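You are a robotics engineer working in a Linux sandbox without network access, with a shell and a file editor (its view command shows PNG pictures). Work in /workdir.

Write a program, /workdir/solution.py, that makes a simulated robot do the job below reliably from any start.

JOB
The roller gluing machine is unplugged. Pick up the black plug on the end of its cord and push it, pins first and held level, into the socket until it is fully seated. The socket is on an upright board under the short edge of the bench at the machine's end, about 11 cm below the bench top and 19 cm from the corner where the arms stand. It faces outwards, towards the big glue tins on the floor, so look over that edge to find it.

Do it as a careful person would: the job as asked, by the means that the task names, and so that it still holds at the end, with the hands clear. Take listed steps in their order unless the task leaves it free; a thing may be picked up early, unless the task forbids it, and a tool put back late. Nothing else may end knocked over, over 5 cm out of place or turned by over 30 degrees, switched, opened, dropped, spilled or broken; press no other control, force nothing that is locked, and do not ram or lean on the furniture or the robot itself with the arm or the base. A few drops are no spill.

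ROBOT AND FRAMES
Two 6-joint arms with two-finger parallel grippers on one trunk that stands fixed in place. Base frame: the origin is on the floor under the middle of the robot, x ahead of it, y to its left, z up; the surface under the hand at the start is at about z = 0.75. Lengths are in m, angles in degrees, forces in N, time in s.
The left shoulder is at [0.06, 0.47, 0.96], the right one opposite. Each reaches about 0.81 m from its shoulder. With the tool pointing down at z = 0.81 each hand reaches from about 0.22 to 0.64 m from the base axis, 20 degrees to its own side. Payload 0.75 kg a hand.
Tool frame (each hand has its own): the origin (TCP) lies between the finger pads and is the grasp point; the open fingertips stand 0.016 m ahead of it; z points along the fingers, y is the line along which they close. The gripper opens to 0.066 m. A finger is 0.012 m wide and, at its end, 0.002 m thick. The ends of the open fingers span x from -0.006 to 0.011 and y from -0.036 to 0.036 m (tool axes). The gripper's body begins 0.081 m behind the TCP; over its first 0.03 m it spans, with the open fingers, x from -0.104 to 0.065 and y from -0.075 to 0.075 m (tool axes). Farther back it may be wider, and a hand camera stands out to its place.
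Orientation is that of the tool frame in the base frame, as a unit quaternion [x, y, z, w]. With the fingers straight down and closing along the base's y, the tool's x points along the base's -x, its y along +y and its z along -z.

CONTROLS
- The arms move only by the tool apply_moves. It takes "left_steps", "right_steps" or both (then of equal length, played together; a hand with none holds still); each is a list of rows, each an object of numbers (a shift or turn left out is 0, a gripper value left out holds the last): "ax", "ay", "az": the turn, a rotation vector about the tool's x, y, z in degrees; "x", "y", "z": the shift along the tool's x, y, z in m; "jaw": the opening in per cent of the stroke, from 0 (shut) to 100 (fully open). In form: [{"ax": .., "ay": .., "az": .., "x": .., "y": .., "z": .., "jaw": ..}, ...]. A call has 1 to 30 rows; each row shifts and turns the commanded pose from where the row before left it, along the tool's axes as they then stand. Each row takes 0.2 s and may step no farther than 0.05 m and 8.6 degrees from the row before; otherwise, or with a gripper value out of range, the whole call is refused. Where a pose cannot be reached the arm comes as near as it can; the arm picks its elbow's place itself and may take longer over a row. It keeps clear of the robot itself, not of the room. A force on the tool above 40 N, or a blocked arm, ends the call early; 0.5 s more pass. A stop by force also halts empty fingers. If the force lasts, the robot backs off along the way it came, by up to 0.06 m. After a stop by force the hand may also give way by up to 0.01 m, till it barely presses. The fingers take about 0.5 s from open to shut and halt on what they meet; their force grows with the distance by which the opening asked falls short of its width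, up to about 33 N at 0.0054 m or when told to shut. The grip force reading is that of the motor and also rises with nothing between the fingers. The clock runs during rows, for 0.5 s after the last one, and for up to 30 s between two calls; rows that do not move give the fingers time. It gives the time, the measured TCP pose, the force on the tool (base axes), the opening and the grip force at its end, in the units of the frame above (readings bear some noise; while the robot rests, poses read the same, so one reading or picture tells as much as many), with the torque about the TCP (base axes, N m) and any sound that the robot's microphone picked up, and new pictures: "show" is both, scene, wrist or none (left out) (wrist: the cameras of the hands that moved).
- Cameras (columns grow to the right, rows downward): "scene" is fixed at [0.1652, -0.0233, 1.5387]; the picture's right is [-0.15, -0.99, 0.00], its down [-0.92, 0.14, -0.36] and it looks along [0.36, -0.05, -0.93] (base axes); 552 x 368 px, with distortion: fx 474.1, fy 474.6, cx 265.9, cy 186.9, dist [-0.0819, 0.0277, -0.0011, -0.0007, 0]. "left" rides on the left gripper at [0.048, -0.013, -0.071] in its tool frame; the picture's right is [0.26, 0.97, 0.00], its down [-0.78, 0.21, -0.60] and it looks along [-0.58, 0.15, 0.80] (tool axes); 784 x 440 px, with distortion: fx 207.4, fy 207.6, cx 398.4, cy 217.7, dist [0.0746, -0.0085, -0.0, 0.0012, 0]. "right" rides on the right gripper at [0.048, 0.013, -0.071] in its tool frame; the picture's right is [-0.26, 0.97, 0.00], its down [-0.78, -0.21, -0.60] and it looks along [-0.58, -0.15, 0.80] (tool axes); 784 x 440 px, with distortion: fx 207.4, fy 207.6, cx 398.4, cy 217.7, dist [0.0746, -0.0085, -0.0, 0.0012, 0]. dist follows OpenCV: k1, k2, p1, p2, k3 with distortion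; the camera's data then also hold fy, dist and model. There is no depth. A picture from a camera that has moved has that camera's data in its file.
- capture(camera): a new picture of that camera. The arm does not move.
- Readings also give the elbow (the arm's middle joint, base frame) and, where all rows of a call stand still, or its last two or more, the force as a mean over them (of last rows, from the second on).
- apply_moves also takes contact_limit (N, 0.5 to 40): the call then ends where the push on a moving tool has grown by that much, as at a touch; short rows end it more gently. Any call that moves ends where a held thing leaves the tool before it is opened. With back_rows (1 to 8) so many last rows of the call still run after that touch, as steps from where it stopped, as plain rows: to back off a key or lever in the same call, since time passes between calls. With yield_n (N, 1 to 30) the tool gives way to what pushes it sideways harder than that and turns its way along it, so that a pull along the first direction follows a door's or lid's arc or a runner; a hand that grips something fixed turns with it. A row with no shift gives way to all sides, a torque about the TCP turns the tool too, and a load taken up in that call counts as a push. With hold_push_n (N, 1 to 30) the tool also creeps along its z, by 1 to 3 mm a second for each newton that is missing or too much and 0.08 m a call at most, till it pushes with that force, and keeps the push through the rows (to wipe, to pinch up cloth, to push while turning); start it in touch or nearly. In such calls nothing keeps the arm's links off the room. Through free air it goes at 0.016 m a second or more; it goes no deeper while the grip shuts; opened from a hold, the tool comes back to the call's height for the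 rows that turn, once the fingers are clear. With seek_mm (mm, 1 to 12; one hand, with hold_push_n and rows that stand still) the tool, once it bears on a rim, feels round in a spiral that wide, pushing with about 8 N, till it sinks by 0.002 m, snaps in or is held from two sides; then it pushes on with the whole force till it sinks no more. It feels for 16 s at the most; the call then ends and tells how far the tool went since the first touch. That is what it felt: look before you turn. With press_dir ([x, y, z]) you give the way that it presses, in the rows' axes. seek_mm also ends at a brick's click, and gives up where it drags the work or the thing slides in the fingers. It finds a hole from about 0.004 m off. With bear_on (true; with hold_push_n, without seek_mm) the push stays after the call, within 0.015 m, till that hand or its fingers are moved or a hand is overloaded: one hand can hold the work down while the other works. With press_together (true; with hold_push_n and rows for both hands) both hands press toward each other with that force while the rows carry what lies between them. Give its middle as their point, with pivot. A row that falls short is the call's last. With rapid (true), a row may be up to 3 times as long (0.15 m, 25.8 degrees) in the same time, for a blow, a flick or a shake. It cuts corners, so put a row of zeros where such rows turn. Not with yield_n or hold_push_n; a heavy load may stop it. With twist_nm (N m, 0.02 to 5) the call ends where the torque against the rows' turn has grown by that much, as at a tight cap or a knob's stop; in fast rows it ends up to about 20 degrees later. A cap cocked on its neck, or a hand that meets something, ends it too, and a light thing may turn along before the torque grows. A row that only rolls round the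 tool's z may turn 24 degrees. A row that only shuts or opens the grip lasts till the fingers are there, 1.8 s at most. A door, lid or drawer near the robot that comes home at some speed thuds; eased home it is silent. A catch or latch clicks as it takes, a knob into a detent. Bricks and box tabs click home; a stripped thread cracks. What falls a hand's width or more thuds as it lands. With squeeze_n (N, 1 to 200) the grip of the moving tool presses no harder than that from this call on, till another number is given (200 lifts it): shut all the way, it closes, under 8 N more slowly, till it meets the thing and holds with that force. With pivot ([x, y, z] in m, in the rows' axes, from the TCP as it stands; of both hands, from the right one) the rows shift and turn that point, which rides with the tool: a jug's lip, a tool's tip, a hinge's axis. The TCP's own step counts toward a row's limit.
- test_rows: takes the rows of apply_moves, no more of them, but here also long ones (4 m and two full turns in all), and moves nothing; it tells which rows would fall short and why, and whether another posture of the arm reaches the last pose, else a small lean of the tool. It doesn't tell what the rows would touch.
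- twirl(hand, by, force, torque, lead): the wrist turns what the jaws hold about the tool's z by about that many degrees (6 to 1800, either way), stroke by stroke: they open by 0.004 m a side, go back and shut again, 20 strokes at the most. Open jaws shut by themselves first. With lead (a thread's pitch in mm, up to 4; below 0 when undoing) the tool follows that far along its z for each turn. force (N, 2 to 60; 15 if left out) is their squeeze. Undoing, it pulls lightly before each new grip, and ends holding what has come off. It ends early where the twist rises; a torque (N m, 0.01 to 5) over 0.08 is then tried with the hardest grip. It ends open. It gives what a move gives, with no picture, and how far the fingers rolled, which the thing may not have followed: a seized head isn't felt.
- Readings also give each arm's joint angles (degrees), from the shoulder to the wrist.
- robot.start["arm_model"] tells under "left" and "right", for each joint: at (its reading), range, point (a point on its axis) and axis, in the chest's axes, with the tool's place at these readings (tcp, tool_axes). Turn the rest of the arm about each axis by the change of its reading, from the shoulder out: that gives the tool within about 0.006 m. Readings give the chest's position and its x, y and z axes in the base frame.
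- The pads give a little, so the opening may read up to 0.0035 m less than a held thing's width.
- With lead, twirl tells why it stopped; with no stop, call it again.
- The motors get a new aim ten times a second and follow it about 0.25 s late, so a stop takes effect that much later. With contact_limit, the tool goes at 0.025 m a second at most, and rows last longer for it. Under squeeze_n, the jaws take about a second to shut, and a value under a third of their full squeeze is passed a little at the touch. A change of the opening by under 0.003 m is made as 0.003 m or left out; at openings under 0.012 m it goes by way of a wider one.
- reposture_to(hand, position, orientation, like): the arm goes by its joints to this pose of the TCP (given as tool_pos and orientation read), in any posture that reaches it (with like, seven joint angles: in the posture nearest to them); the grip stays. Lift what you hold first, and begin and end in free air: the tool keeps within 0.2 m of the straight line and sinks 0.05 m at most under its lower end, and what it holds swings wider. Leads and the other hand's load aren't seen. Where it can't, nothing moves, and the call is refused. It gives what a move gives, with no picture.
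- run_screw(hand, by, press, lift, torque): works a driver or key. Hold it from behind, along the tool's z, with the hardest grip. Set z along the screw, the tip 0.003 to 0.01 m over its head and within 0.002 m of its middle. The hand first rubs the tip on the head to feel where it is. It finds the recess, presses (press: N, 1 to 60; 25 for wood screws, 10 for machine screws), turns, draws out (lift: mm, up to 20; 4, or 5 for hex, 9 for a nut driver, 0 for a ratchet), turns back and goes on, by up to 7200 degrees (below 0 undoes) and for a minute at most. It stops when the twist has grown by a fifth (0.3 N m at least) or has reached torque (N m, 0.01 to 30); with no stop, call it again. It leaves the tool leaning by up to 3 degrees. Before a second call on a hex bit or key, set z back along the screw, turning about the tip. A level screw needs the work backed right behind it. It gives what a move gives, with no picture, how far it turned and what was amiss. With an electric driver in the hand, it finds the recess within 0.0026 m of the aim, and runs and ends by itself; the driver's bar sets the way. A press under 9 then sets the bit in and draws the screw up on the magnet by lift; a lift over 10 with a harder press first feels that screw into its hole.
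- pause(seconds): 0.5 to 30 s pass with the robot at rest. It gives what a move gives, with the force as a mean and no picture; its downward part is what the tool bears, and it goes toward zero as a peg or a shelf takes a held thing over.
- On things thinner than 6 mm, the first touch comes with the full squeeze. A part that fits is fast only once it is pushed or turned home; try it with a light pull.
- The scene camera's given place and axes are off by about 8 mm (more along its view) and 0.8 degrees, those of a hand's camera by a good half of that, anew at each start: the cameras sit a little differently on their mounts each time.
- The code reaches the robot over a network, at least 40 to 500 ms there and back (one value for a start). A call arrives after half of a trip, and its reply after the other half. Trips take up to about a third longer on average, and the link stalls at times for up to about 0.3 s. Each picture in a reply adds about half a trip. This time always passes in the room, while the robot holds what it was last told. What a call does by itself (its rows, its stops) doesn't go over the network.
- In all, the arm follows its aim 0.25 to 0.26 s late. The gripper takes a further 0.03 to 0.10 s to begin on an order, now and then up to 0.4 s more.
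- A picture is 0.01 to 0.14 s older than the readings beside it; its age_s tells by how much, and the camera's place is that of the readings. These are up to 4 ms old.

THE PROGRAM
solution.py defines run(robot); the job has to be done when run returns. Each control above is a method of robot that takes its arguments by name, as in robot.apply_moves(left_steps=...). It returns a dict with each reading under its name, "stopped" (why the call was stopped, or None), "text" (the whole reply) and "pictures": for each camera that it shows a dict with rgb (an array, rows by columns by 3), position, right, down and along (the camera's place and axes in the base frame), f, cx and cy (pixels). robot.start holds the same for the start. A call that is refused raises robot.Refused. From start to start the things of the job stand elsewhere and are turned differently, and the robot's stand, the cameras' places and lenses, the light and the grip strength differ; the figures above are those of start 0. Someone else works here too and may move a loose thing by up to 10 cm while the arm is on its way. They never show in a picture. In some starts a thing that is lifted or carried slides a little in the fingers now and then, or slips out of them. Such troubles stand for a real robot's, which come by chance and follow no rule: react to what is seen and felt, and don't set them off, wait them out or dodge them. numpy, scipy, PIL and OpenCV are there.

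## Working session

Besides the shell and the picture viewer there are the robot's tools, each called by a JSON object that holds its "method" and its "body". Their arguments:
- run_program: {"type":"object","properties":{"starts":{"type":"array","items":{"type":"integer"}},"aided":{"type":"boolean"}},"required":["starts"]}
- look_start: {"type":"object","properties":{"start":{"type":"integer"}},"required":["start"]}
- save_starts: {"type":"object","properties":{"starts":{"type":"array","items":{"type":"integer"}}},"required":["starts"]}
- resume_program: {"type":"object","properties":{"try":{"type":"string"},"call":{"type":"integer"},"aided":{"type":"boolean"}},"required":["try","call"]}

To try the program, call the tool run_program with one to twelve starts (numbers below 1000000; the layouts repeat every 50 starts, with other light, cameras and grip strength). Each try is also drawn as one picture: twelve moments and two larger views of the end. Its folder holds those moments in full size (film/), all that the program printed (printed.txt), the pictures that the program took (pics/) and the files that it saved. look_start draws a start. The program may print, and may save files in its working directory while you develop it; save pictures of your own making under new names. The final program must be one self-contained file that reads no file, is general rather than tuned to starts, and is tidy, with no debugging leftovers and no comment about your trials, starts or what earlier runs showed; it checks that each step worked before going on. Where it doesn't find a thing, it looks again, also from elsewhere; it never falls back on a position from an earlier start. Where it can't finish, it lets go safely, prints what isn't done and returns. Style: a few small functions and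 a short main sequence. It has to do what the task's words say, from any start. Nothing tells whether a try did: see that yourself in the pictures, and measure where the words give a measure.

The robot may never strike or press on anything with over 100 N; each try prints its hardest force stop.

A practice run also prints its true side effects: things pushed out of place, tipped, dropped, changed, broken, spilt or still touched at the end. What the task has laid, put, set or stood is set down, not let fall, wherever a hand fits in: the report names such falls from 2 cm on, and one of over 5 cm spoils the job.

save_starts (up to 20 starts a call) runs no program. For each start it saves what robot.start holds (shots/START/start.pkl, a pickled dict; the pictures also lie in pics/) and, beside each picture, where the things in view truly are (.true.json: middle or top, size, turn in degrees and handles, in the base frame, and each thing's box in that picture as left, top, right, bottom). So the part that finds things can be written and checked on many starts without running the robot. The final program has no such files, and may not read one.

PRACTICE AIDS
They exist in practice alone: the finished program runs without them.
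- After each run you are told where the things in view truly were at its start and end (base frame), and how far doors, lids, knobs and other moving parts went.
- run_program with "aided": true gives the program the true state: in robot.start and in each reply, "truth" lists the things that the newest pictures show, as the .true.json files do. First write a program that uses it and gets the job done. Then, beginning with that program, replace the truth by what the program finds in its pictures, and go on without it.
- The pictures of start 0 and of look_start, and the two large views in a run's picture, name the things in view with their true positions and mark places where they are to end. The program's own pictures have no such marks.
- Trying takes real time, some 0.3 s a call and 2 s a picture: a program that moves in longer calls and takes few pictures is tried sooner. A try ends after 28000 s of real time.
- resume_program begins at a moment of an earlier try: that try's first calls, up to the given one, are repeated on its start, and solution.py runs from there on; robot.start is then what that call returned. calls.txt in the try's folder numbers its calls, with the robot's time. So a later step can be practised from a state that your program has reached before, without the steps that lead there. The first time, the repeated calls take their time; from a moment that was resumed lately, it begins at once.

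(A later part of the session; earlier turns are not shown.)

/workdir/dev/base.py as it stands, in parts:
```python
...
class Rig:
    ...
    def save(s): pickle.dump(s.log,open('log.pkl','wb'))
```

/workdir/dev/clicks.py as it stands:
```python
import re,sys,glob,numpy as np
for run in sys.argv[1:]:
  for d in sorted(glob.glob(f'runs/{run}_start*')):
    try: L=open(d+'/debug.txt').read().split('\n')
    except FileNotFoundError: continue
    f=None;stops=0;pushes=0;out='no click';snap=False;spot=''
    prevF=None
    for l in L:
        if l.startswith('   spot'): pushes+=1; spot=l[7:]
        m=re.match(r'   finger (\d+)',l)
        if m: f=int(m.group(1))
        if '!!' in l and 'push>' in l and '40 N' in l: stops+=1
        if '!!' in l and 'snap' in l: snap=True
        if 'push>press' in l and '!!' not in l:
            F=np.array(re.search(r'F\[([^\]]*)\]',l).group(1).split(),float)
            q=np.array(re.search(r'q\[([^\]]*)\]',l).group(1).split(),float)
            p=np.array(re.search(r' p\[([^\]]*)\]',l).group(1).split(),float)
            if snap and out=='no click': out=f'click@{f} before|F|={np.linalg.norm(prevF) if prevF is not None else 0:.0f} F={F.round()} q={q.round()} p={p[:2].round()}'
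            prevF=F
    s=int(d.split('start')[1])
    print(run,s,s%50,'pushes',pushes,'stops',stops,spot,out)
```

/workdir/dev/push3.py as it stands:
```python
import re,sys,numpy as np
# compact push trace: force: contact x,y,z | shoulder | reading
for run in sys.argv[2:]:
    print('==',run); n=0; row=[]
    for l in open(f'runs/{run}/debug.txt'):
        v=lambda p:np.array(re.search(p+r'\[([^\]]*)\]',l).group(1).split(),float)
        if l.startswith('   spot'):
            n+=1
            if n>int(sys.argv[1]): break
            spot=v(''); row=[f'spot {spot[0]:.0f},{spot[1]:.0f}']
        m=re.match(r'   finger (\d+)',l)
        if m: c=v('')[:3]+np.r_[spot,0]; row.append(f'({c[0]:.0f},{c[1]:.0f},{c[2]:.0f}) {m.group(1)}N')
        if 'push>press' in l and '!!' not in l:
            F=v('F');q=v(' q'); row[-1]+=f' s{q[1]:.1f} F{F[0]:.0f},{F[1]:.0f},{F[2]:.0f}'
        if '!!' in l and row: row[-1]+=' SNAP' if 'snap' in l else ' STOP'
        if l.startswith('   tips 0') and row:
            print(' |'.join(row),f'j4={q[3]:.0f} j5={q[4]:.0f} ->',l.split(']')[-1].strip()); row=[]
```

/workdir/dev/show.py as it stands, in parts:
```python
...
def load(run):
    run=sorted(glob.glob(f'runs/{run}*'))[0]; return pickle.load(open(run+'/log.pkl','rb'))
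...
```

{"method": "run_program", "body": {"starts": [600,601,602,603,604,605,606,607,608,609,610,611]}}

```text
start 600: the program ran to its end; ended at 157 s after 107 calls; force stops 0; side effects: none; picture: runs/070_start600/film.png
truly, at the start (base frame, m): roller gluing machine plug middle [0.467, -0.085, 0.77], turned -4.0 degrees; socket middle [0.53, -0.002, 0.64], turned -180.0 degrees; wooden mallet middle [0.795, -0.316, 0.804], turned 151.0 degrees
truly, at the end (base frame, m): roller gluing machine plug middle [0.53, 0.012, 0.64], turned 1.0 degrees; socket middle [0.53, -0.002, 0.64], turned -180.0 degrees; roller gluing machine cord middle [0.731, 0.003, 0.57]; tangle of rubber bands middle [0.715, -0.12, 0.769], turned 105.0 degrees; tangle of rubber bands middle [0.773, -0.105, 0.769], turned 105.0 degrees; tangle of rubber bands middle [0.737, -0.203, 0.769], turned 105.0 degrees; white work tray middle [0.665, -0.385, 0.765], turned 90.0 degrees; batch card middle [0.652, -0.57, 0.759], turned 99.0 degrees; glued block of batch cards middle [0.648, -0.575, 0.755], turned 92.0 degrees; rubber band tin middle [0.766, -0.194, 0.769], turned 105.0 degrees; tangle of rubber bands middle [0.795, -0.187, 0.769], turned 105.0 degrees; wooden mallet middle [0.795, -0.316, 0.804], turned 151.0 degrees
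The plug is seated in the socket.

start 601: the program ran to its end; ended at 145 s after 76 calls; force stops 0; side effects: none; picture: runs/070_start601/film.png
truly, at the start (base frame, m): roller gluing machine plug middle [0.493, -0.085, 0.771], turned -123.0 degrees; socket middle [0.48, -0.002, 0.64], turned -180.0 degrees; wooden mallet middle [0.745, -0.316, 0.804], turned 151.0 degrees; white work tray middle [0.615, -0.385, 0.765], turned 90.0 degrees; tangle of rubber bands middle [0.665, -0.12, 0.769], turned 105.0 degrees; tangle of rubber bands middle [0.687, -0.203, 0.769], turned 105.0 degrees
truly, at the end (base frame, m): roller gluing machine plug middle [0.48, 0.012, 0.64], turned -1.0 degrees; socket middle [0.48, -0.002, 0.64], turned -180.0 degrees; roller gluing machine cord middle [0.656, 0.015, 0.629]; tangle of rubber bands middle [0.665, -0.12, 0.769], turned 105.0 degrees; tangle of rubber bands middle [0.723, -0.105, 0.769], turned 105.0 degrees; white work tray middle [0.615, -0.385, 0.765], turned 90.0 degrees; batch card middle [0.602, -0.57, 0.759], turned 99.0 degrees; glued block of batch cards middle [0.598, -0.575, 0.755], turned 92.0 degrees; wooden mallet middle [0.745, -0.316, 0.804], turned 151.0 degrees; rubber band tin middle [0.716, -0.194, 0.769], turned 105.0 degrees; rubber stamp middle [0.595, -0.7, 0.79], turned 90.0 degrees
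The plug is seated in the socket.

start 602: the program ran to its end; ended at 154 s after 73 calls; force stops 0; side effects: none; picture: runs/070_start602/film.png
truly, at the start (base frame, m): roller gluing machine plug middle [0.475, -0.037, 0.771], turned 89.0 degrees; socket middle [0.43, 0.048, 0.64], turned -180.0 degrees; wooden mallet middle [0.694, -0.266, 0.804], turned 151.0 degrees; tangle of rubber bands middle [0.615, -0.07, 0.769], turned 105.0 degrees; white work tray middle [0.565, -0.335, 0.765], turned 90.0 degrees; tangle of rubber bands middle [0.637, -0.154, 0.769], turned 105.0 degrees; tangle of rubber bands middle [0.659, -0.235, 0.769], turned 105.0 degrees; rubber band tin middle [0.666, -0.145, 0.769], turned 105.0 degrees; tangle of rubber bands middle [0.673, -0.055, 0.769], turned 105.0 degrees; tangle of rubber bands middle [0.695, -0.137, 0.769], turned 105.0 degrees
truly, at the end (base frame, m): roller gluing machine plug middle [0.43, 0.062, 0.64], turned -1.0 degrees; socket middle [0.43, 0.048, 0.64], turned -180.0 degrees; tangle of rubber bands middle [0.615, -0.07, 0.769], turned 105.0 degrees; batch card middle [0.552, -0.52, 0.759], turned 99.0 degrees; roller gluing machine cord middle [0.658, 0.04, 0.576]; glued block of batch cards middle [0.548, -0.525, 0.755], turned 92.0 degrees; white work tray middle [0.565, -0.335, 0.765], turned 90.0 degrees; rubber stamp middle [0.545, -0.65, 0.79], turned 90.0 degrees; wooden mallet middle [0.694, -0.266, 0.804], turned 151.0 degrees; rubber band tin middle [0.666, -0.145, 0.769], turned 105.0 degrees; yellow pull ring middle [0.671, -0.409, 0.752], turned 98.0 degrees; glue pot lid middle [0.72, -0.359, 0.834], turned 90.0 degrees; tally sheet middle [0.687, -0.507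, 0.764], its own corners [[0.772, -0.577, 0.763], [0.781, -0.45, 0.764], [0.602, -0.437, 0.764], [0.593, -0.565, 0.763]], 100% lying open; tally book middle [0.703, -0.509, 0.758], turned 86.0 degrees
The plug is seated in the socket.

start 603: the program ran to its end; ended at 200 s after 105 calls; force stops 0; side effects: none; picture: runs/070_start603/film.png
truly, at the start (base frame, m): roller gluing machine plug middle [0.443, -0.06, 0.766], turned -55.0 degrees; socket middle [0.48, -0.002, 0.64], turned -180.0 degrees; wooden mallet middle [0.744, -0.316, 0.804], turned 151.0 degrees; tangle of rubber bands middle [0.665, -0.12, 0.769], turned 105.0 degrees; tangle of rubber bands middle [0.687, -0.204, 0.769], turned 105.0 degrees; white work tray middle [0.615, -0.385, 0.765], turned 90.0 degrees; rubber band tin middle [0.716, -0.195, 0.769], turned 105.0 degrees; roller gluing machine cord middle [0.576, 0.002, 0.661]; tangle of rubber bands middle [0.723, -0.105, 0.769], turned 105.0 degrees; tangle of rubber bands middle [0.745, -0.187, 0.769], turned 105.0 degrees
truly, at the end (base frame, m): roller gluing machine plug middle [0.48, 0.012, 0.64], turned -1.0 degrees; socket middle [0.48, -0.002, 0.64], turned -180.0 degrees; roller gluing machine cord middle [0.601, 0.007, 0.578]; white work tray middle [0.615, -0.385, 0.765], turned 90.0 degrees; batch card middle [0.602, -0.57, 0.759], turned 99.0 degrees; glued block of batch cards middle [0.598, -0.575, 0.755], turned 92.0 degrees; wooden mallet middle [0.744, -0.316, 0.804], turned 151.0 degrees; rubber band tin middle [0.716, -0.195, 0.769], turned 105.0 degrees; rubber stamp middle [0.595, -0.7, 0.79], turned 90.0 degrees
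Once more: the plug had to be put within better reach.
The plug is seated in the socket.

start 604: the program ran to its end; ended at 308 s after 146 calls; force stops 1, the hardest at 40 N; side effects: none; picture: runs/070_start604/film.png
truly, at the start (base frame, m): roller gluing machine plug middle [0.511, -0.056, 0.771], turned -125.0 degrees; socket middle [0.48, 0.048, 0.64], turned -180.0 degrees; wooden mallet middle [0.744, -0.266, 0.804], turned 151.0 degrees; white work tray middle [0.615, -0.335, 0.765], turned 90.0 degrees; tangle of rubber bands middle [0.665, -0.07, 0.769], turned 105.0 degrees; tangle of rubber bands middle [0.687, -0.154, 0.769], turned 105.0 degrees; tangle of rubber bands middle [0.709, -0.235, 0.769], turned 105.0 degrees; rubber band tin middle [0.716, -0.145, 0.769], turned 105.0 degrees; tangle of rubber bands middle [0.723, -0.055, 0.769], turned 105.0 degrees; tangle of rubber bands middle [0.745, -0.137, 0.769], turned 105.0 degrees; tangle of rubber bands middle [0.767, -0.219, 0.769], turned 105.0 degrees
truly, at the end (base frame, m): roller gluing machine plug middle [0.48, 0.062, 0.64], turned 1.0 degrees; socket middle [0.48, 0.048, 0.64], turned -180.0 degrees; roller gluing machine cord middle [0.669, 0.061, 0.623]; tangle of rubber bands middle [0.665, -0.07, 0.769], turned 105.0 degrees; tangle of rubber bands middle [0.723, -0.055, 0.769], turned 105.0 degrees; batch card middle [0.602, -0.52, 0.759], turned 99.0 degrees; glued block of batch cards middle [0.598, -0.525, 0.755], turned 92.0 degrees; white work tray middle [0.615, -0.335, 0.765], turned 90.0 degrees; rubber stamp middle [0.595, -0.65, 0.79], turned 90.0 degrees; tangle of rubber bands middle [0.687, -0.154, 0.769], turned 105.0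 degrees; rubber band tin middle [0.716, -0.145, 0.769], turned 105.0 degrees; tangle of rubber bands middle [0.745, -0.137, 0.769], turned 105.0 degrees; wooden mallet middle [0.744, -0.266, 0.804], turned 151.0 degrees
Once more: the plug left the right hand.
Once more: the plug left the right hand.
The plug is seated in the socket.

start 605: the program ran to its end; ended at 145 s after 86 calls; force stops 0; side effects: none; picture: runs/070_start605/film.png
truly, at the start (base frame, m): roller gluing machine plug middle [0.492, -0.132, 0.771], turned 168.0 degrees; socket middle [0.48, -0.002, 0.64], turned -180.0 degrees; wooden mallet middle [0.745, -0.316, 0.804], turned 151.0 degrees; white work tray middle [0.615, -0.385, 0.765], turned 90.0 degrees; tangle of rubber bands middle [0.665, -0.12, 0.769], turned 105.0 degrees; tangle of rubber bands middle [0.687, -0.203, 0.769], turned 105.0 degrees
truly, at the end (base frame, m): roller gluing machine plug middle [0.48, 0.013, 0.64], turned -1.0 degrees; socket middle [0.48, -0.002, 0.64], turned -180.0 degrees; tangle of rubber bands middle [0.665, -0.12, 0.769], turned 105.0 degrees; roller gluing machine cord middle [0.701, -0.005, 0.573]; tangle of rubber bands middle [0.723, -0.105, 0.769], turned 105.0 degrees; white work tray middle [0.615, -0.385, 0.765], turned 90.0 degrees; batch card middle [0.602, -0.57, 0.759], turned 99.0 degrees; glued block of batch cards middle [0.598, -0.575, 0.755], turned 92.0 degrees; wooden mallet middle [0.745, -0.316, 0.804], turned 151.0 degrees; rubber band tin middle [0.716, -0.194, 0.769], turned 105.0 degrees; rubber stamp middle [0.595, -0.7, 0.79], turned 90.0 degrees
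The plug is seated in the socket.

start 606: the program ran to its end; ended at 261 s after 143 calls; force stops 0; side effects: none; picture: runs/070_start606/film.png
truly, at the start (base frame, m): roller gluing machine plug middle [0.482, -0.089, 0.771], turned 101.0 degrees; socket middle [0.48, -0.002, 0.64], turned -180.0 degrees; wooden mallet middle [0.745, -0.316, 0.804], turned 151.0 degrees; white work tray middle [0.615, -0.385, 0.765], turned 90.0 degrees; tangle of rubber bands middle [0.665, -0.12, 0.769], turned 105.0 degrees; tangle of rubber bands middle [0.687, -0.203, 0.769], turned 105.0 degrees; tangle of rubber bands middle [0.709, -0.284, 0.769], turned 105.0 degrees; rubber band tin middle [0.716, -0.194, 0.769], turned 105.0 degrees
truly, at the end (base frame, m): roller gluing machine plug middle [0.48, 0.012, 0.64], turned -1.0 degrees; socket middle [0.48, -0.002, 0.64], turned -180.0 degrees; roller gluing machine cord middle [0.706, -0.013, 0.574]; white work tray middle [0.615, -0.385, 0.765], turned 90.0 degrees; batch card middle [0.602, -0.57, 0.759], turned 99.0 degrees; glued block of batch cards middle [0.598, -0.575, 0.755], turned 92.0 degrees; wooden mallet middle [0.745, -0.316, 0.804], turned 151.0 degrees; rubber band tin middle [0.716, -0.194, 0.769], turned 105.0 degrees; rubber stamp middle [0.595, -0.7, 0.79], turned 90.0 degrees
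Once more: the plug left the right hand.
Once more: the plug was not lifted.
The plug is seated in the socket.

start 607: the program ran to its end; ended at 236 s after 128 calls; force stops 1, the hardest at 40 N; side effects: none; picture: runs/070_start607/film.png
truly, at the start (base frame, m): roller gluing machine plug middle [0.447, -0.17, 0.771], turned 151.0 degrees; socket middle [0.43, -0.002, 0.64], turned -180.0 degrees; wooden mallet middle [0.694, -0.316, 0.804], turned 151.0 degrees; tangle of rubber bands middle [0.615, -0.12, 0.769], turned 105.0 degrees
truly, at the end (base frame, m): roller gluing machine plug middle [0.43, 0.012, 0.64], turned 0.0 degrees; socket middle [0.43, -0.002, 0.64], turned -180.0 degrees; tangle of rubber bands middle [0.615, -0.12, 0.769], turned 105.0 degrees; roller gluing machine cord middle [0.653, 0.003, 0.571]; white work tray middle [0.565, -0.385, 0.765], turned 90.0 degrees; batch card middle [0.552, -0.57, 0.759], turned 99.0 degrees; glued block of batch cards middle [0.548, -0.575, 0.755], turned 92.0 degrees; wooden mallet middle [0.694, -0.316, 0.804], turned 151.0 degrees; rubber stamp middle [0.545, -0.7, 0.79], turned 90.0 degrees; rubber band tin middle [0.666, -0.195, 0.769], turned 105.0 degrees; yellow pull ring middle [0.671, -0.459, 0.752], turned 98.0 degrees; glue pot lid middle [0.72, -0.409, 0.834], turned 90.0 degrees; tally sheet middle [0.687, -0.557, 0.764], its own corners [[0.772, -0.627, 0.763], [0.781, -0.5, 0.764], [0.602, -0.487, 0.764], [0.593, -0.615, 0.763]], 100% lying open
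Once more: the plug left the right hand.
The plug is seated in the socket.

start 608: the program ran to its end; ended at 142 s after 88 calls; force stops 0; side effects: none; picture: runs/070_start608/film.png
truly, at the start (base frame, m): roller gluing machine plug middle [0.396, -0.041, 0.766], turned -54.0 degrees; socket middle [0.48, -0.002, 0.64], turned -180.0 degrees; wooden mallet middle [0.745, -0.316, 0.804], turned 151.0 degrees; white work tray middle [0.615, -0.385, 0.765], turned 90.0 degrees; tangle of rubber bands middle [0.665, -0.12, 0.769], turned 105.0 degrees; tangle of rubber bands middle [0.687, -0.203, 0.769], turned 105.0 degrees; tangle of rubber bands middle [0.709, -0.284, 0.769], turned 105.0 degrees
truly, at the end (base frame, m): roller gluing machine plug middle [0.48, 0.012, 0.64], turned 1.0 degrees; socket middle [0.48, -0.002, 0.64], turned -180.0 degrees; roller gluing machine cord middle [0.602, 0.002, 0.575]; tangle of rubber bands middle [0.665, -0.12, 0.769], turned 105.0 degrees; tangle of rubber bands middle [0.723, -0.105, 0.769], turned 105.0 degrees; white work tray middle [0.615, -0.385, 0.765], turned 90.0 degrees; batch card middle [0.602, -0.57, 0.759], turned 99.0 degrees; glued block of batch cards middle [0.598, -0.575, 0.755], turned 92.0 degrees; wooden mallet middle [0.745, -0.316, 0.804], turned 151.0 degrees; tangle of rubber bands middle [0.687, -0.203, 0.769], turned 105.0 degrees; rubber band tin middle [0.716, -0.194, 0.769], turned 105.0 degrees; rubber stamp middle [0.595, -0.7, 0.79], turned 90.0 degrees; tangle of rubber bands middle [0.745, -0.187, 0.769], turned 105.0 degrees
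The plug is seated in the socket.

start 609: the program ran to its end; ended at 217 s after 137 calls; force stops 4, the hardest at 40 N; side effects: none; picture: runs/070_start609/film.png
truly, at the start (base frame, m): roller gluing machine plug middle [0.523, -0.135, 0.771], turned -85.0 degrees; socket middle [0.53, -0.052, 0.64], turned -180.0 degrees; wooden mallet middle [0.795, -0.366, 0.804], turned 151.0 degrees; tangle of rubber bands middle [0.715, -0.17, 0.769], turned 105.0 degrees
truly, at the end (base frame, m): roller gluing machine plug middle [0.53, -0.037, 0.64], turned 1.0 degrees; socket middle [0.53, -0.052, 0.64], turned -180.0 degrees; roller gluing machine cord middle [0.673, -0.028, 0.662]; tangle of rubber bands middle [0.715, -0.17, 0.769], turned 105.0 degrees; white work tray middle [0.665, -0.435, 0.765], turned 90.0 degrees; wooden mallet middle [0.795, -0.366, 0.804], turned 151.0 degrees; rubber band tin middle [0.766, -0.244, 0.769], turned 105.0 degrees; batch card middle [0.652, -0.62, 0.759], turned 99.0 degrees; glued block of batch cards middle [0.648, -0.625, 0.755], turned 92.0 degrees
The plug is seated in the socket.

start 610: the program ran to its end; ended at 142 s after 77 calls; force stops 0; side effects: none; picture: runs/070_start610/film.png
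truly, at the start (base frame, m): roller gluing machine plug middle [0.326, -0.178, 0.769], turned 14.0 degrees; socket middle [0.43, -0.052, 0.64], turned -180.0 degrees; wooden mallet middle [0.694, -0.366, 0.804], turned 151.0 degrees; white work tray middle [0.565, -0.435, 0.765], turned 90.0 degrees; tangle of rubber bands middle [0.659, -0.335, 0.769], turned 105.0 degrees; tangle of rubber bands middle [0.637, -0.254, 0.769], turned 105.0 degrees; glue pot lid middle [0.72, -0.459, 0.834], turned 90.0 degrees; tangle of rubber bands middle [0.615, -0.17, 0.769], turned 105.0 degrees; rubber band tin middle [0.666, -0.245, 0.769], turned 105.0 degrees; batch card middle [0.552, -0.62, 0.759], turned 99.0 degrees; tangle of rubber bands middle [0.717, -0.319, 0.769], turned 105.0 degrees; tangle of rubber bands middle [0.695, -0.237, 0.769], turned 105.0 degrees; roller gluing machine cord middle [0.565, -0.078, 0.694]; glued block of batch cards middle [0.548, -0.625, 0.755], turned 92.0 degrees; yellow glue pot middle [0.72, -0.459, 0.793], turned 90.0 degrees; yellow pull ring middle [0.671, -0.509, 0.752], turned 98.0 degrees
truly, at the end (base frame, m): roller gluing machine plug middle [0.43, -0.038, 0.64], turned -1.0 degrees; socket middle [0.43, -0.052, 0.64], turned -180.0 degrees; roller gluing machine cord middle [0.645, -0.047, 0.571]; tangle of rubber bands middle [0.615, -0.17, 0.769], turned 105.0 degrees; white work tray middle [0.565, -0.435, 0.765], turned 90.0 degrees; tangle of rubber bands middle [0.673, -0.155, 0.769], turned 105.0 degrees; wooden mallet middle [0.694, -0.366, 0.804], turned 151.0 degrees; batch card middle [0.552, -0.62, 0.759], turned 99.0 degrees; glued block of batch cards middle [0.548, -0.625, 0.755], turned 92.0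 degrees; tangle of rubber bands middle [0.637, -0.254, 0.769], turned 105.0 degrees; rubber band tin middle [0.666, -0.245, 0.769], turned 105.0 degrees; tangle of rubber bands middle [0.659, -0.335, 0.769], turned 105.0 degrees; glue pot lid middle [0.72, -0.459, 0.834], turned 90.0 degrees; yellow pull ring middle [0.671, -0.509, 0.752], turned 98.0 degrees; rubber stamp middle [0.545, -0.75, 0.79], turned 90.0 degrees; tangle of rubber bands middle [0.695, -0.237, 0.769], turned 105.0 degrees
The plug is seated in the socket.

start 611: the program ran to its end; ended at 141 s after 81 calls; force stops 0; side effects: none; picture: runs/070_start611/film.png
truly, at the start (base frame, m): roller gluing machine plug middle [0.457, -0.192, 0.77], turned 68.0 degrees; socket middle [0.43, -0.052, 0.64], turned -180.0 degrees; wooden mallet middle [0.694, -0.366, 0.804], turned 151.0 degrees; white work tray middle [0.565, -0.435, 0.765], turned 90.0 degrees; tangle of rubber bands middle [0.637, -0.254, 0.769], turned 105.0 degrees; tangle of rubber bands middle [0.615, -0.17, 0.769], turned 105.0 degrees; tangle of rubber bands middle [0.659, -0.335, 0.769], turned 105.0 degrees; rubber band tin middle [0.666, -0.245, 0.769], turned 105.0 degrees
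truly, at the end (base frame, m): roller gluing machine plug middle [0.43, -0.038, 0.64], turned 0.0 degrees; socket middle [0.43, -0.052, 0.64], turned -180.0 degrees; tangle of rubber bands middle [0.615, -0.17, 0.769], turned 105.0 degrees; roller gluing machine cord middle [0.66, -0.04, 0.584]; white work tray middle [0.565, -0.435, 0.765], turned 90.0 degrees; wooden mallet middle [0.694, -0.366, 0.804], turned 151.0 degrees; tangle of rubber bands middle [0.673, -0.155, 0.769], turned 105.0 degrees; batch card middle [0.552, -0.62, 0.759], turned 99.0 degrees; glued block of batch cards middle [0.548, -0.625, 0.755], turned 92.0 degrees; tangle of rubber bands middle [0.637, -0.254, 0.769], turned 105.0 degrees; tangle of rubber bands middle [0.659, -0.335, 0.769], turned 105.0 degrees; rubber band tin middle [0.666, -0.245, 0.769], turned 105.0 degrees; glue pot lid middle [0.72, -0.459, 0.834], turned 90.0 degrees; yellow pull ring middle [0.671, -0.509, 0.752], turned 98.0 degrees; rubber stamp middle [0.545, -0.75, 0.79], turned 90.0 degrees; tangle of rubber bands middle [0.695, -0.237, 0.769], turned 105.0 degrees
The plug is seated in the socket.
```

```bash
cd /workdir && python dev/clicks.py 070; for s in 604 606 607 609; do echo == $s; grep -n '!!\|TROUBLE' runs/070_start$s/debug.txt | cut -c1-260; done;  python dev/push3.py 6 070_start609
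```

```text
070 600 0 pushes 1 stops 0  [-0. -0.] click@22 before|F|=27 F=[-5. 23. 14.] q=[  40.   66.   70.   62.   11. -102.] p=[517.  41.]
070 601 1 pushes 1 stops 0  [ 0. -0.] click@20 before|F|=32 F=[-7. 27. 14.] q=[  42.   62.   80.   83.   13. -118.] p=[477.  39.]
070 602 2 pushes 1 stops 0  [ 0. -0.] click@20 before|F|=31 F=[-7. 29. 11.] q=[  40.   55.  101.  139.   18. -174.] p=[437. 106.]
070 603 3 pushes 1 stops 0  [ 0. -0.] click@20 before|F|=30 F=[-5. 26. 13.] q=[  42.   62.   80.   88.   13. -124.] p=[478.  42.]
070 604 4 pushes 1 stops 0  [ 0. -0.] click@20 before|F|=32 F=[-7. 30. 14.] q=[  37.   59.   91.  114.   16. -156.] p=[474.  96.]
070 605 5 pushes 1 stops 0  [ 0. -0.] click@20 before|F|=29 F=[-4. 23.  8.] q=[  40.   62.   79.   93.   15. -123.] p=[490.  44.]
070 606 6 pushes 1 stops 0  [ 0. -0.] click@20 before|F|=30 F=[-5. 28. 14.] q=[  41.   62.   80.   92.   14. -127.] p=[483.  43.]
070 607 7 pushes 2 stops 1  [-0.  0.] click@17 before|F|=30 F=[-7. 29. 11.] q=[ 47.  59.  91. -41. -12.  11.] p=[427.  44.]
070 608 8 pushes 1 stops 0  [ 0. -0.] click@20 before|F|=31 F=[-7. 28. 16.] q=[  42.   62.   81.   89.   13. -130.] p=[468.  40.]
070 609 9 pushes 5 stops 4  [ -4. -10.] click@30 before|F|=32 F=[ 3. 25.  9.] q=[ 46.  70.  65. -45.  -3.   8.] p=[513.  -4.]
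070 610 10 pushes 1 stops 0  [ 0. -0.] click@20 before|F|=31 F=[ 1. 26. 15.] q=[  49.   61.   80.  110.    6. -134.] p=[440.  -1.]
070 611 11 pushes 1 stops 0  [ 0. -0.] click@17 before|F|=27 F=[-3. 24. 15.] q=[  50.   62.   80.  100.    9. -128.] p=[427. -13.]
== 604
26:  !! 15 fetch_and_start>fetch>pick_up>carry_low>reach>lead_to>drive stopped in row 2 (right hand): the held thing left the tool; the commanded pose is now the measured one None []
28:TROUBLE the plug left the right hand
29:  !! 16 fetch_and_start>clear_hands>go>reach>lead_to>drive stopped in row 1 (right hand): the held thing left the tool; the commanded pose is now the measured one None []
64:  !! 39 fetch_and_start>fetch>pick_up>go>reach>lead_to>drive stopped in row 3 (right hand): the held thing left the tool; the commanded pose is now the measured one None []
67:TROUBLE the plug left the right hand
76:  !! 49 fetch_and_start>clear_hands>reach>lead_to>drive stopped in row 3 (right hand): the force on the tool passed its limit at 40 N (the readings are from after the stop); the commanded pose is now the measured one None []
247:  !! 141 press_home>push>press>drive None snap []
== 606
26:  !! 15 fetch_and_start>fetch>pick_up>carry_low>reach>lead_to>drive stopped in row 1 (right hand): the held thing left the tool; the commanded pose is now the measured one None []
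28:TROUBLE the plug left the right hand
62:  !! 38 fetch_and_start>fetch>pick_up>go>reach>lead_to>drive stopped in row 4 (right hand): the held thing left the tool; the commanded pose is now the measured one None []
64:TROUBLE the plug was not lifted
242:  !! 138 press_home>push>press>drive None snap []
== 607
28:  !! 17 fetch_and_start>fetch>pick_up>go>reach>lead_to>drive stopped in row 3 (right hand): the held thing left the tool; the commanded pose is now the measured one None []
30:TROUBLE the plug left the right hand
192:  !! 111 press_home>push>press>drive stopped in row 2 (left hand): the force on the tool passed its limit at 40 N (the readings are from after the stop); the commanded pose is now the measured one None []
211:  !! 123 press_home>push>press>drive None snap []
== 609
153:  !! 78 press_home>push>press>drive stopped in row 3 (left hand): the force on the tool passed its limit at 40 N (the readings are from after the stop); the commanded pose is now the measured one None []
173:  !! 90 press_home>push>press>drive stopped in row 3 (left hand): the force on the tool passed its limit at 40 N (the readings are from after the stop); the commanded pose is now the measured one None []
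193:  !! 102 press_home>push>press>drive stopped in row 3 (left hand): the force on the tool passed its limit at 40 N (the readings are from after the stop); the commanded pose is now the measured one None []
214:  !! 115 press_home>push>press>drive stopped in row 3 (left hand): the force on the tool passed its limit at 40 N (the readings are from after the stop); the commanded pose is now the measured one None []
244:  !! 132 press_home>push>press>drive None snap []
== 070_start609
spot -4,-8 |(-6,-9,39) 6N s69.7 F-7,22,12 |(-6,-8,38) 12N s69.9 F-5,24,13 |(-6,-9,35) 17N STOP s70.2 F-6,33,14 j4=-30 j5=-2 -> 
spot -4,-10 |(-6,-15,33) 6N s69.6 F-2,8,8 |(-4,-16,32) 12N s69.7 F-3,18,8 |(-4,-16,31) 17N s69.9 F-2,19,7 |(-5,-16,29) 20N STOP s69.8 F-6,33,13 j4=-21 j5=-2 -> 
spot -4,-10 |(-9,-14,33) 6N s69.1 F-5,12,11 |(-9,-16,29) 12N s69.3 F-6,21,11 |(-11,-15,27) 17N s69.6 F-6,23,10 |(-11,-13,27) 20N STOP s69.6 F-13,36,14 j4=-1 j5=-1 -> 
spot -4,-10 |(-9,-15,33) 6N s69.2 F-3,9,8 |(-10,-16,29) 12N s69.4 F-6,25,12 |(-12,-13,28) 17N s69.6 F-4,28,13 |(-12,-11,29) 20N STOP s69.7 F-7,37,15 j4=-20 j5=-0 -> 
spot -4,-10 |(-9,-14,32) 6N s69.2 F-2,11,12 |(-11,-16,26) 12N s69.6 F-1,20,13 |(-10,-13,26) 17N s69.8 F-0,25,15 |(-7,-12,29) 20N s70.0 F1,23,13 |(-4,-12,31) 22N s70.0 F1,24,14 |(-3,-13,31) 24N s70.0 F2,25,14 |(-3,-13,31) 26N s70.2 F3,23,10 |(-3,-13,29) 28N s70.2 F4,28,14 |(-4,-13,29) 30N SNAP s70.4 F3,25,9 j4=-45 j5=-3 -> 
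```

```bash
cd /workdir && sed -n '14,82p' runs/070_start604/debug.txt | sed -E 's/fetch_and_start>//; s/>reach>lead_to//; s/ +/ /g' | cut -c1-215
```

```text
grip lean -0 side 12 flip -1 [38.5 58.7 47.9 9.3 63.7 77.4] [ 51.4 44.3 66.8 -5.3 62.5 128.6] True
 c7 fetch>pick_up right p[535.5 -53.8 914.8] q[38.7 46.6 48. 8.9 63.8 77.1] lag[-0.3 0.6 -0.4 0.4 0. 0.3] w65.9 F[-25.4 -20.1 -4. ] 
 c8 fetch>pick_up>hover>go right p[520.3 -67.9 837. ] q[38.4 54.7 45.5 9. 69.5 78.3] lag[-0.1 0.6 -0.1 -0.1 0.1 0.1] w65.9 F[-20.3 -15.3 1.6] {'stride': 0.02}
c9 t33 #9 fetch>pick_up>hover>look tips 0.92 at [528.5 -70.9 830.6] [ -42.6 11.4 -173.3] d [-8.6 2.5 4.9 0.2 -0. -0.3] (0.3s) 
c9 t33 #10 fetch>pick_up>plug_on_bench plug 0.81 at [511.9 -58.2 783.7] [-129.8 -12.6 1. ] d [ -1.3 2.9 4.4 -5.5 14.8 -129.3] (3.0s) 
c9 t33 #11 fetch>pick_up>plug_on_bench plug 0.81 at [511.9 -58.2 783.6] [-129.8 -11.6 1.4] d [-1.3 -3.4 4. -5. 1.8 1.8] (0.2s) 
 c10 fetch>pick_up>hover>go right p[518.3 -65.4 809. ] q[37.1 56.5 48.2 15. 65.3 73.3] lag[-0.2 0.6 0.5 0.4 -0.5 -0.4] w65.9 F[3.1 3.4 5.3] {'stride': 0.02}
c11 t39 #12 fetch>pick_up>hover>look tips 0.92 at [525.6 -68. 800.1] [ -42.5 12.7 -168.3] d [-8.4 2.3 5. 0.2 -0. -0.3] (0.3s) 
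c11 t39 #13 fetch>pick_up>follow plug 0.80 at [514.8 -60.8 784.8] [-130.2 -9.6 1. ] d [ 0.1 3.5 1.9 2. -0.2 -0.3] (0.1s) 
 c12 fetch>pick_up>go right p[519.8 -67. 789.2] q[37.3 58.3 48.4 13.7 63.4 73.4] lag[ 0.2 0.3 0.9 -0.2 -0.9 0. ] w65.9 F[-2. -2.9 4.5] {'stride': 0.015}
 c13 fetch>pick_up>take>grip right p[519.7 -66.9 788.8] q[37.3 58.3 48.4 13.7 63.3 73.4] lag[ 0.2 0.3 0.9 -0.2 -0.8 0. ] w37.4 F[-5.2 -4.5 5.7] {'jaw': 0, 'rest': 2}
 c14 fetch>pick_up>go right p[517.9 -66.9 820.6] q[37.4 56.1 46.4 13.1 68.1 74.7] lag[ 0. -2.7 0.3 0.1 -0.2 -0.2] w37.4 F[ 3.1 2.4 -9.4] {'stride': 0.015}
 !! 15 fetch>pick_up>carry_low>drive stopped in row 2 (right hand): the held thing left the tool; the commanded pose is now the measured one None []
 c15 fetch>pick_up>carry_low right p[485.4 -54.8 825.3] q[42.1 51.9 53. 7.1 66.2 92.6] lag[0. 0. 0. 0. 0. 0.] w0.0 F[5.6 6.3 0.9] {'stride': 0.02}
TROUBLE the plug left the right hand
 !! 16 clear_hands>go>drive stopped in row 1 (right hand): the held thing left the tool; the commanded pose is now the measured one None []
 c16 clear_hands>go left p[454.4 174.9 743.1] q[14.6 57.3 93.4 86.3 69.3 66.5] lag[0. 0. 0. 0. 0. 0.] w65.9 F[-5.5 0.7 1.5] {'stride': 0.01}
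 c17 clear_hands>go left p[454.4 174.1 908.4] q[ 14.6 32.8 100.4 80.5 71.4 84.2] lag[-0.1 -1.6 0.6 -0.1 0.2 -0.2] w65.9 F[15.8 -6.5 -7.8] {'stride': 0.02}
 c18 clear_hands>grip left p[454. 174.4 909.2] q[ 14.6 32.6 100.5 80.4 71.5 84.2] lag[-0. -1.4 0.6 0.1 0.1 -0.2] w30.0 F[16.9 -5.3 -8.8] {'jaw': 45, 'rest': 2}
 c19 clear_hands>go left p[460.1 223.4 928.3] q[ 8. 29.4 102.1 76.8 76.1 84.2] lag[-0. -1.7 0.6 -0. -0.3 0.2] w30.0 F[17.3 -2.8 -8.5] {'stride': 0.015}
 c20 clear_hands left p[ 456.3 225. 1018.3] q[ 7.8 17.2 102.5 76.8 76.2 84.1] lag[ 0.1 -1.6 0.3 -0. -0.4 0.1] w30.0 F[16.7 -2.8 -3.6] 
 c21 clear_hands left p[ 328.9 450.8 1005.9] q[ 3.4 -17. 118.3 0.9 77. 3.7] lag[ 0.4 -0.7 0.3 -0.9 -0.1 0.3] w30.0 F[14.4 -1.9 4.6] 
 c22 clear_hands>grip right p[484.7 -55.4 825.3] q[42.1 51.8 53.2 7.2 66.3 92.5] lag[ 0. 0.1 -0.2 -0.1 -0.1 0. ] w65.9 F[-9.2 -8.1 -0.8] {'jaw': 100, 'rest': 2}
 c23 clear_hands>go right p[482.7 -65.3 877.5] q[41.5 45.5 55. 7. 69.7 92.5] lag[-0.2 -1.4 -0.1 0.1 0.7 0.1] w65.9 F[22.5 20.7 -2.7] {'stride': 0.015}
 c24 clear_hands right p[ 484.3 -65. 1002.1] q[41.4 33.1 55.5 7.2 70.2 92.3] lag[-0. -1.3 -0.6 -0.2 0.3 0.2] w65.9 F[10.8 9.2 -3.3] 
 c25 clear_hands right p[ 331.5 -451.1 1006.9] q[ 3.1 -16.8 117.9 1.3 76.8 2.9] lag[ 0.7 -0.8 0.4 -1.3 0.5 1.1] w65.9 F[14.5 0.9 3.1] 
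 c26 find_socket>go left p[451.3 169.8 744.7] q[15.3 56.9 93.7 86.6 68.9 66.4] lag[ 0.1 1. -0.4 0.4 -0.2 0.1] w65.9 F[-13.1 5.7 9.7] {'jaw': 100}
c27 t76 #14 find_socket>look tips 0.87 at [448.1 158.7 739.5] [ 96.3 32.6 -114.1] d [-1.9 1.8 12.1 0.1 -0.1 -0.1] (0.3s) 
c27 t76 #15 find_socket>best socket 0.87 at [477.2 61.2 631.7] [-55. -88.5 -54.7] d [ 0.3 -4.7 3.6 0.8 0.3 -1.2] (0.1s) 
c27 t76 #16 find_socket>best socket 0.87 at [477.2 61.2 631.7] [-54.2 -88.5 -54. ] d [-1. 4.2 -3. 0.9 0.2 -1.2] (0.1s) 
c27 t76 #17 find_socket>best socket 0.87 at [477.2 61.4 631.9] [-61. -88.5 -60.9] d [ -1.2 10.9 -10.9 0.7 0.1 -1.3] (0.1s) 
c28 t76 #18 find_plug>plug_on_bench plug 0.71 at [475.1 -40.4 774.8] [-158.6 27. -0.6] d [ -0.4 2.5 -0.2 6.3 -37.4 -154.8] (0.7s) 
 c29 find_plug>go right p[422. -93.7 890.4] q[46.3 25.3 90. -0.6 44.6 1.6] lag[ 0.2 1.3 -0.6 0. -0.7 0. ] w65.9 F[-11.8 -12.1 1.2] {'jaw': 100}
c30 t83 #19 find_plug>look tips 0.92 at [427.9 -84.3 888.4] [ 45.2 -0.3 159.7] d [-8.8 2. 5.2 0.1 -0. -0.2] (0.3s) 
c30 t83 #20 find_plug>plug_on_bench plug 0.80 at [466. -42.1 778.2] [-160.4 6.2 -1.8] d [ 6.5 2.8 3.2 -1.1 -9.1 -160.2] (4.1s) 
c30 t83 #21 find_plug>plug_on_bench plug 0.66 at [ 581.7 -146.3 787.4] [142.1 24.5 -25.9] d [-13.8 -5.4 12.4 40.6 18.5 131.1] (2.0s) 
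c30 t83 #22 find_plug>plug_on_bench plug 0.78 at [465.9 -42. 778.3] [-162.1 9.1 -1.4] d [ 9.2 -0.1 3.9 -18. -1.9 -3.1] (0.1s) 
DIRECT None
grip lean 20 side -0 flip 1 [ 42.7 58.7 47.3 11.1 71. -68.2] [ 43.8 43. 71.4 20.8 57.5 -71.2] True
 c31 fetch>pick_up right p[481.2 -29.5 911.4] q[ 42.9 46.4 48. 10.9 70.9 -68.1] lag[-0.1 1.2 -1. 0.2 0.4 -0.1] w65.9 F[-23.6 -20.5 -4.2] 
 c32 fetch>pick_up>hover>go right p[466. -46.8 836.2] q[ 42.7 54.5 45.8 10.7 76.6 -67.3] lag[ 0. 1.4 -1.3 0. 0.6 0.3] w65.9 F[-24.7 -23.2 -0.6] {'stride': 0.02}
c33 t98 #23 fetch>pick_up>hover>look tips 0.92 at [461. -38.5 832.2] [108.1 1.2 169.2] d [-8.3 2.4 5.2 0.2 -0. -0.3] (0.3s) 
c33 t98 #24 fetch>pick_up>plug_on_bench plug 0.86 at [465.1 -37.3 782.4] [-158.9 6.6 -2.4] d [ -0.7 4.7 4. -1.7 -9.7 -158.8] (2.7s) 
c33 t98 #25 fetch>pick_up>plug_on_bench plug 0.86 at [465.2 -37.4 782.6] [-159. 7.1 -2.3] d [-0.6 -3.8 5. -1.8 -0.4 3.1] (0.2s) 
 c34 fetch>pick_up>hover>go right p[466.3 -40.8 808.4] q[ 42.4 58. 44.5 12.9 74.7 -71.1] lag[-0.1 1.5 -1.4 0.2 0.2 -0.1] w65.9 F[-23. -22. 2.] {'stride': 0.02}
c35 t104 #26 fetch>pick_up>hover>look tips 0.92 at [461.1 -32.5 805.4] [110.8 1.6 167.3] d [-8.6 1.9 5.1 0.2 -0. -0.3] (0.3s) 
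c35 t104 #27 fetch>pick_up>follow plug 0.84 at [466.7 -38.9 783.2] [-159.1 7.7 -2.5] d [-0.9 1.9 0.3 0.6 -0.2 -0.1] (0.1s) 
 c36 fetch>pick_up>go right p[466.8 -41.7 787.7] q[ 42.3 60.7 43.3 12.8 74.3 -71.4] lag[-0.1 1.1 -0.7 -0.1 0. 0.1] w65.9 F[-24.5 -22.1 3.8] {'stride': 0.015}
 c37 fetch>pick_up>go right p[467.8 -42.5 790.5] q[ 42.3 60.7 42.6 12.5 75.1 -71.4] lag[-0.2 -1.5 -0. 0.2 -0.1 0.1] w65.9 F[ 2.3 2.9 -6.4] {'stride': 0.015}
 c38 fetch>pick_up>take>grip right p[467.9 -42.6 790.5] q[ 42.3 60.7 42.6 12.6 75.1 -71.3] lag[-0.1 -1.5 0. 0.1 -0.1 0.1] w35.1 F[ 2. 2.8 -2.3] {'jaw': 0, 'rest': 2}
 !! 39 fetch>pick_up>go>drive stopped in row 3 (right hand): the held thing left the tool; the commanded pose is now the measured one None []
 c39 fetch>pick_up>go right p[466.6 -44.2 825.7] q[ 42.2 58.2 40.9 12.5 79.9 -70.7] lag[0. 0. 0. 0. 0. 0.] w0.0 F[3. 2. 0.5] {'stride': 0.015}
 c40 fetch>pick_up>go right p[467.7 -42.8 827.3] q[ 42.2 58.4 40.1 12.5 80.1 -70.2] lag[-0. -2. 0.2 -0.2 -0.4 -0.1] w0.0 F[-4.4 -3.8 -8.4] {'stride': 0.015}
TROUBLE the plug left the right hand
 c41 clear_hands>go left p[451. 217.2 741. ] q[ 9.1 56.5 96.3 82.2 71.6 64.8] lag[-0.2 -1.9 1. -0. -0.3 -0.5] w65.9 F[ 13.4 -4.3 -15.3] {'stride': 0.01}
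 c42 clear_hands>go left p[451.9 218.3 899.6] q[ 8.9 32.2 103.7 77.5 74.5 81.9] lag[-0. -1.5 0.3 -0.4 0.2 0.4] w65.9 F[16.3 -4.4 -8.9] {'stride': 0.02}
 c43 clear_hands>grip left p[451.3 218.8 899.8] q[ 8.8 32.2 103.7 77.3 74.8 82. ] lag[ 0.1 -1.6 0.4 -0.2 -0. 0.2] w30.0 F[16.1 -4.2 -8.9] {'jaw': 45, 'rest': 2}
 c44 clear_hands>go left p[457.2 264.8 916.8] q[ 2.4 29.7 104.2 73.7 79.1 82.4] lag[-0.1 -1.7 0.6 -0.2 -0.1 0.1] w30.0 F[16.1 -2.5 -7.4] {'stride': 0.015}
 c45 clear_hands left p[ 455.8 265.9 1002.6] q[ 2.3 17.3 104.7 73.7 79. 82.5] lag[ 0. -1.2 0.1 0. -0.1 -0.1] w30.0 F[17.5 -2. -3.7] 
 c46 clear_hands left p[ 330. 450.6 1005.2] q[ 3.5 -16.8 118.2 0.8 76.8 3.7] lag[ 0.6 -0.6 0.3 -0.8 -0.2 0.3] w30.0 F[15.1 -1. 4.9] 
 c47 clear_hands>grip right p[469.4 -42.6 830.2] q[ 42.2 57.9 40.5 12.2 79.5 -70.2] lag[-0. -1.5 -0.2 0.1 0.1 -0.1] w65.9 F[12.7 11.4 -5.6] {'jaw': 100, 'rest': 2}
 c48 clear_hands>go right p[473.2 -51.2 879.1] q[ 41.3 53.8 39.1 12.3 84.4 -70.1] lag[-0.3 -2.4 0.7 -0.2 -0.7 0. ] w65.9 F[-3. -2.4 -9.6] {'stride': 0.015}
 !! 49 clear_hands>drive stopped in row 3 (right hand): the force on the tool passed its limit at 40 N (the readings are from after the stop); the commanded pose is now the measured one None []
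 c49 clear_hands right p[476.5 -49.5 906.9] q[ 41.3 51. 39.3 12.1 84.1 -70. ] lag[0. 0. 0. 0. 0. 0.] w65.9 F[-20.3 -18.2 -2.7] 
 c50 clear_hands right p[ 476.9 -47.9 1001.3] q[ 41.2 41.9 39.3 12.4 83.9 -70. ] lag[ 0. -2.3 0.1 -0.1 0.2 -0.1] w65.9 F[27.5 24.5 8.3] 
 c51 clear_hands right p[ 330.5 -450. 1005.2] q[ 3.6 -17.3 118.7 0.9 75.9 3. ] lag[ 0.2 -1. -0.3 -0.9 0.6 1. ] w65.9 F[14. 2. 4.9] 
 c52 find_socket>go left p[449.9 170.5 740.2] q[15.3 57.5 93.5 86.4 68.9 66.3] lag[ 0.3 0.6 -0.3 0.6 0. 0.2] w65.9 F[-13.2 4.7 10.2] {'jaw': 100}
c53 t143 #28 find_socket>look tips 0.87 at [446.4 159.4 734.8] [ 96.1 33. -114.2] d [-2. 1.6 12.3 0.1 -0.1 -0. ] (0.3s) 
c53 t143 #29 find_socket>best socket 0.86 at [477. 61.3 632.2] [-59.4 -88.6 -59.2] d [ 0. -5.1 4.2 0.7 0.2 -1.2] (0.1s) 
```

View /workdir/runs/070_start604/film.png

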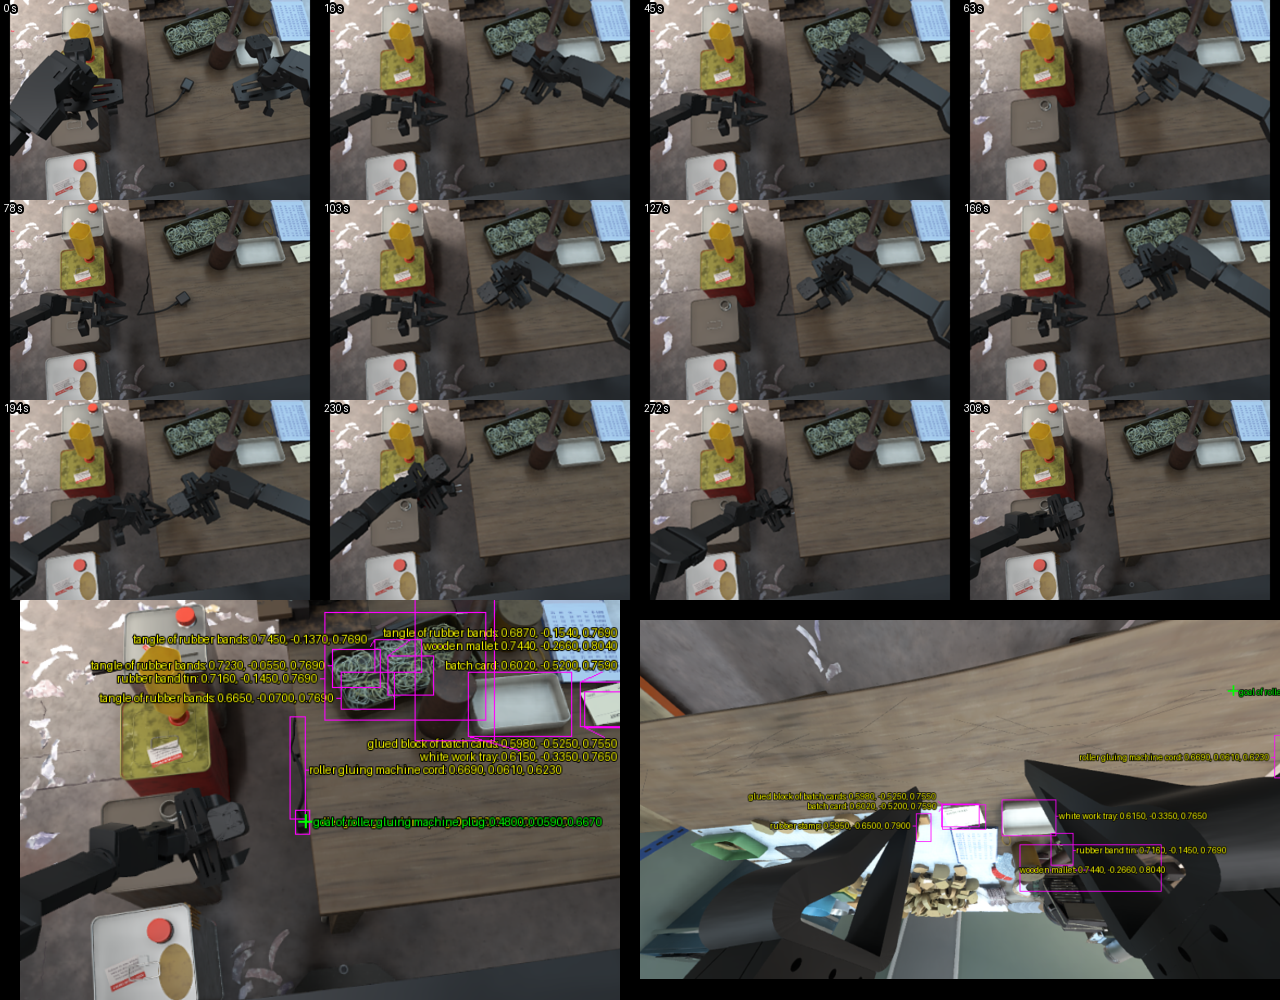

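```bash
cd /workdir && python - <<'E'
from PIL import Image
ims=[Image.open(f'runs/070_start{s}/film.png').crop((200,760,620,900)).resize((1260,420),Image.LANCZOS) for s in (604,610)]
o=Image.new('RGB',(1260,840)); [o.paste(m,(0,420*i)) for i,m in enumerate(ims)]; o.save('/tmp/z.png')
E
ls shots | head -3; ls shots/$(ls shots | head -1)/pics; python - <<'E'
import json,glob
for f in sorted(glob.glob('/workdir/shots/*/pics/*scene*.true.json'))[:1]:
    d=json.load(open(f)); 
    for t in (d if isinstance(d,list) else d.get('things',d)):
        if any(k in str(t) for k in ('plug','socket','goal')): print(t)
E
```

```text
0
1
10
000_left.json
000_left.png
000_left.true.json
000_right.json
000_right.png
000_right.true.json
000_scene.json
000_scene.png
000_scene.true.json
{'name': 'roller gluing machine plug', 'centre': [0.467, -0.085, 0.77], 'size': [0.036, 0.04, 0.043], 'yaw': -4.0, 'tilt': 21, 'foot_top_z': [0.743, 0.797], 'box': [265, 168, 297, 192]}
{'name': 'socket', 'centre': [0.53, -0.002, 0.64], 'size': [0.084, 0.084, 0.022], 'yaw': -180.0, 'tilt': 90, 'foot_top_z': [0.598, 0.682]}
```

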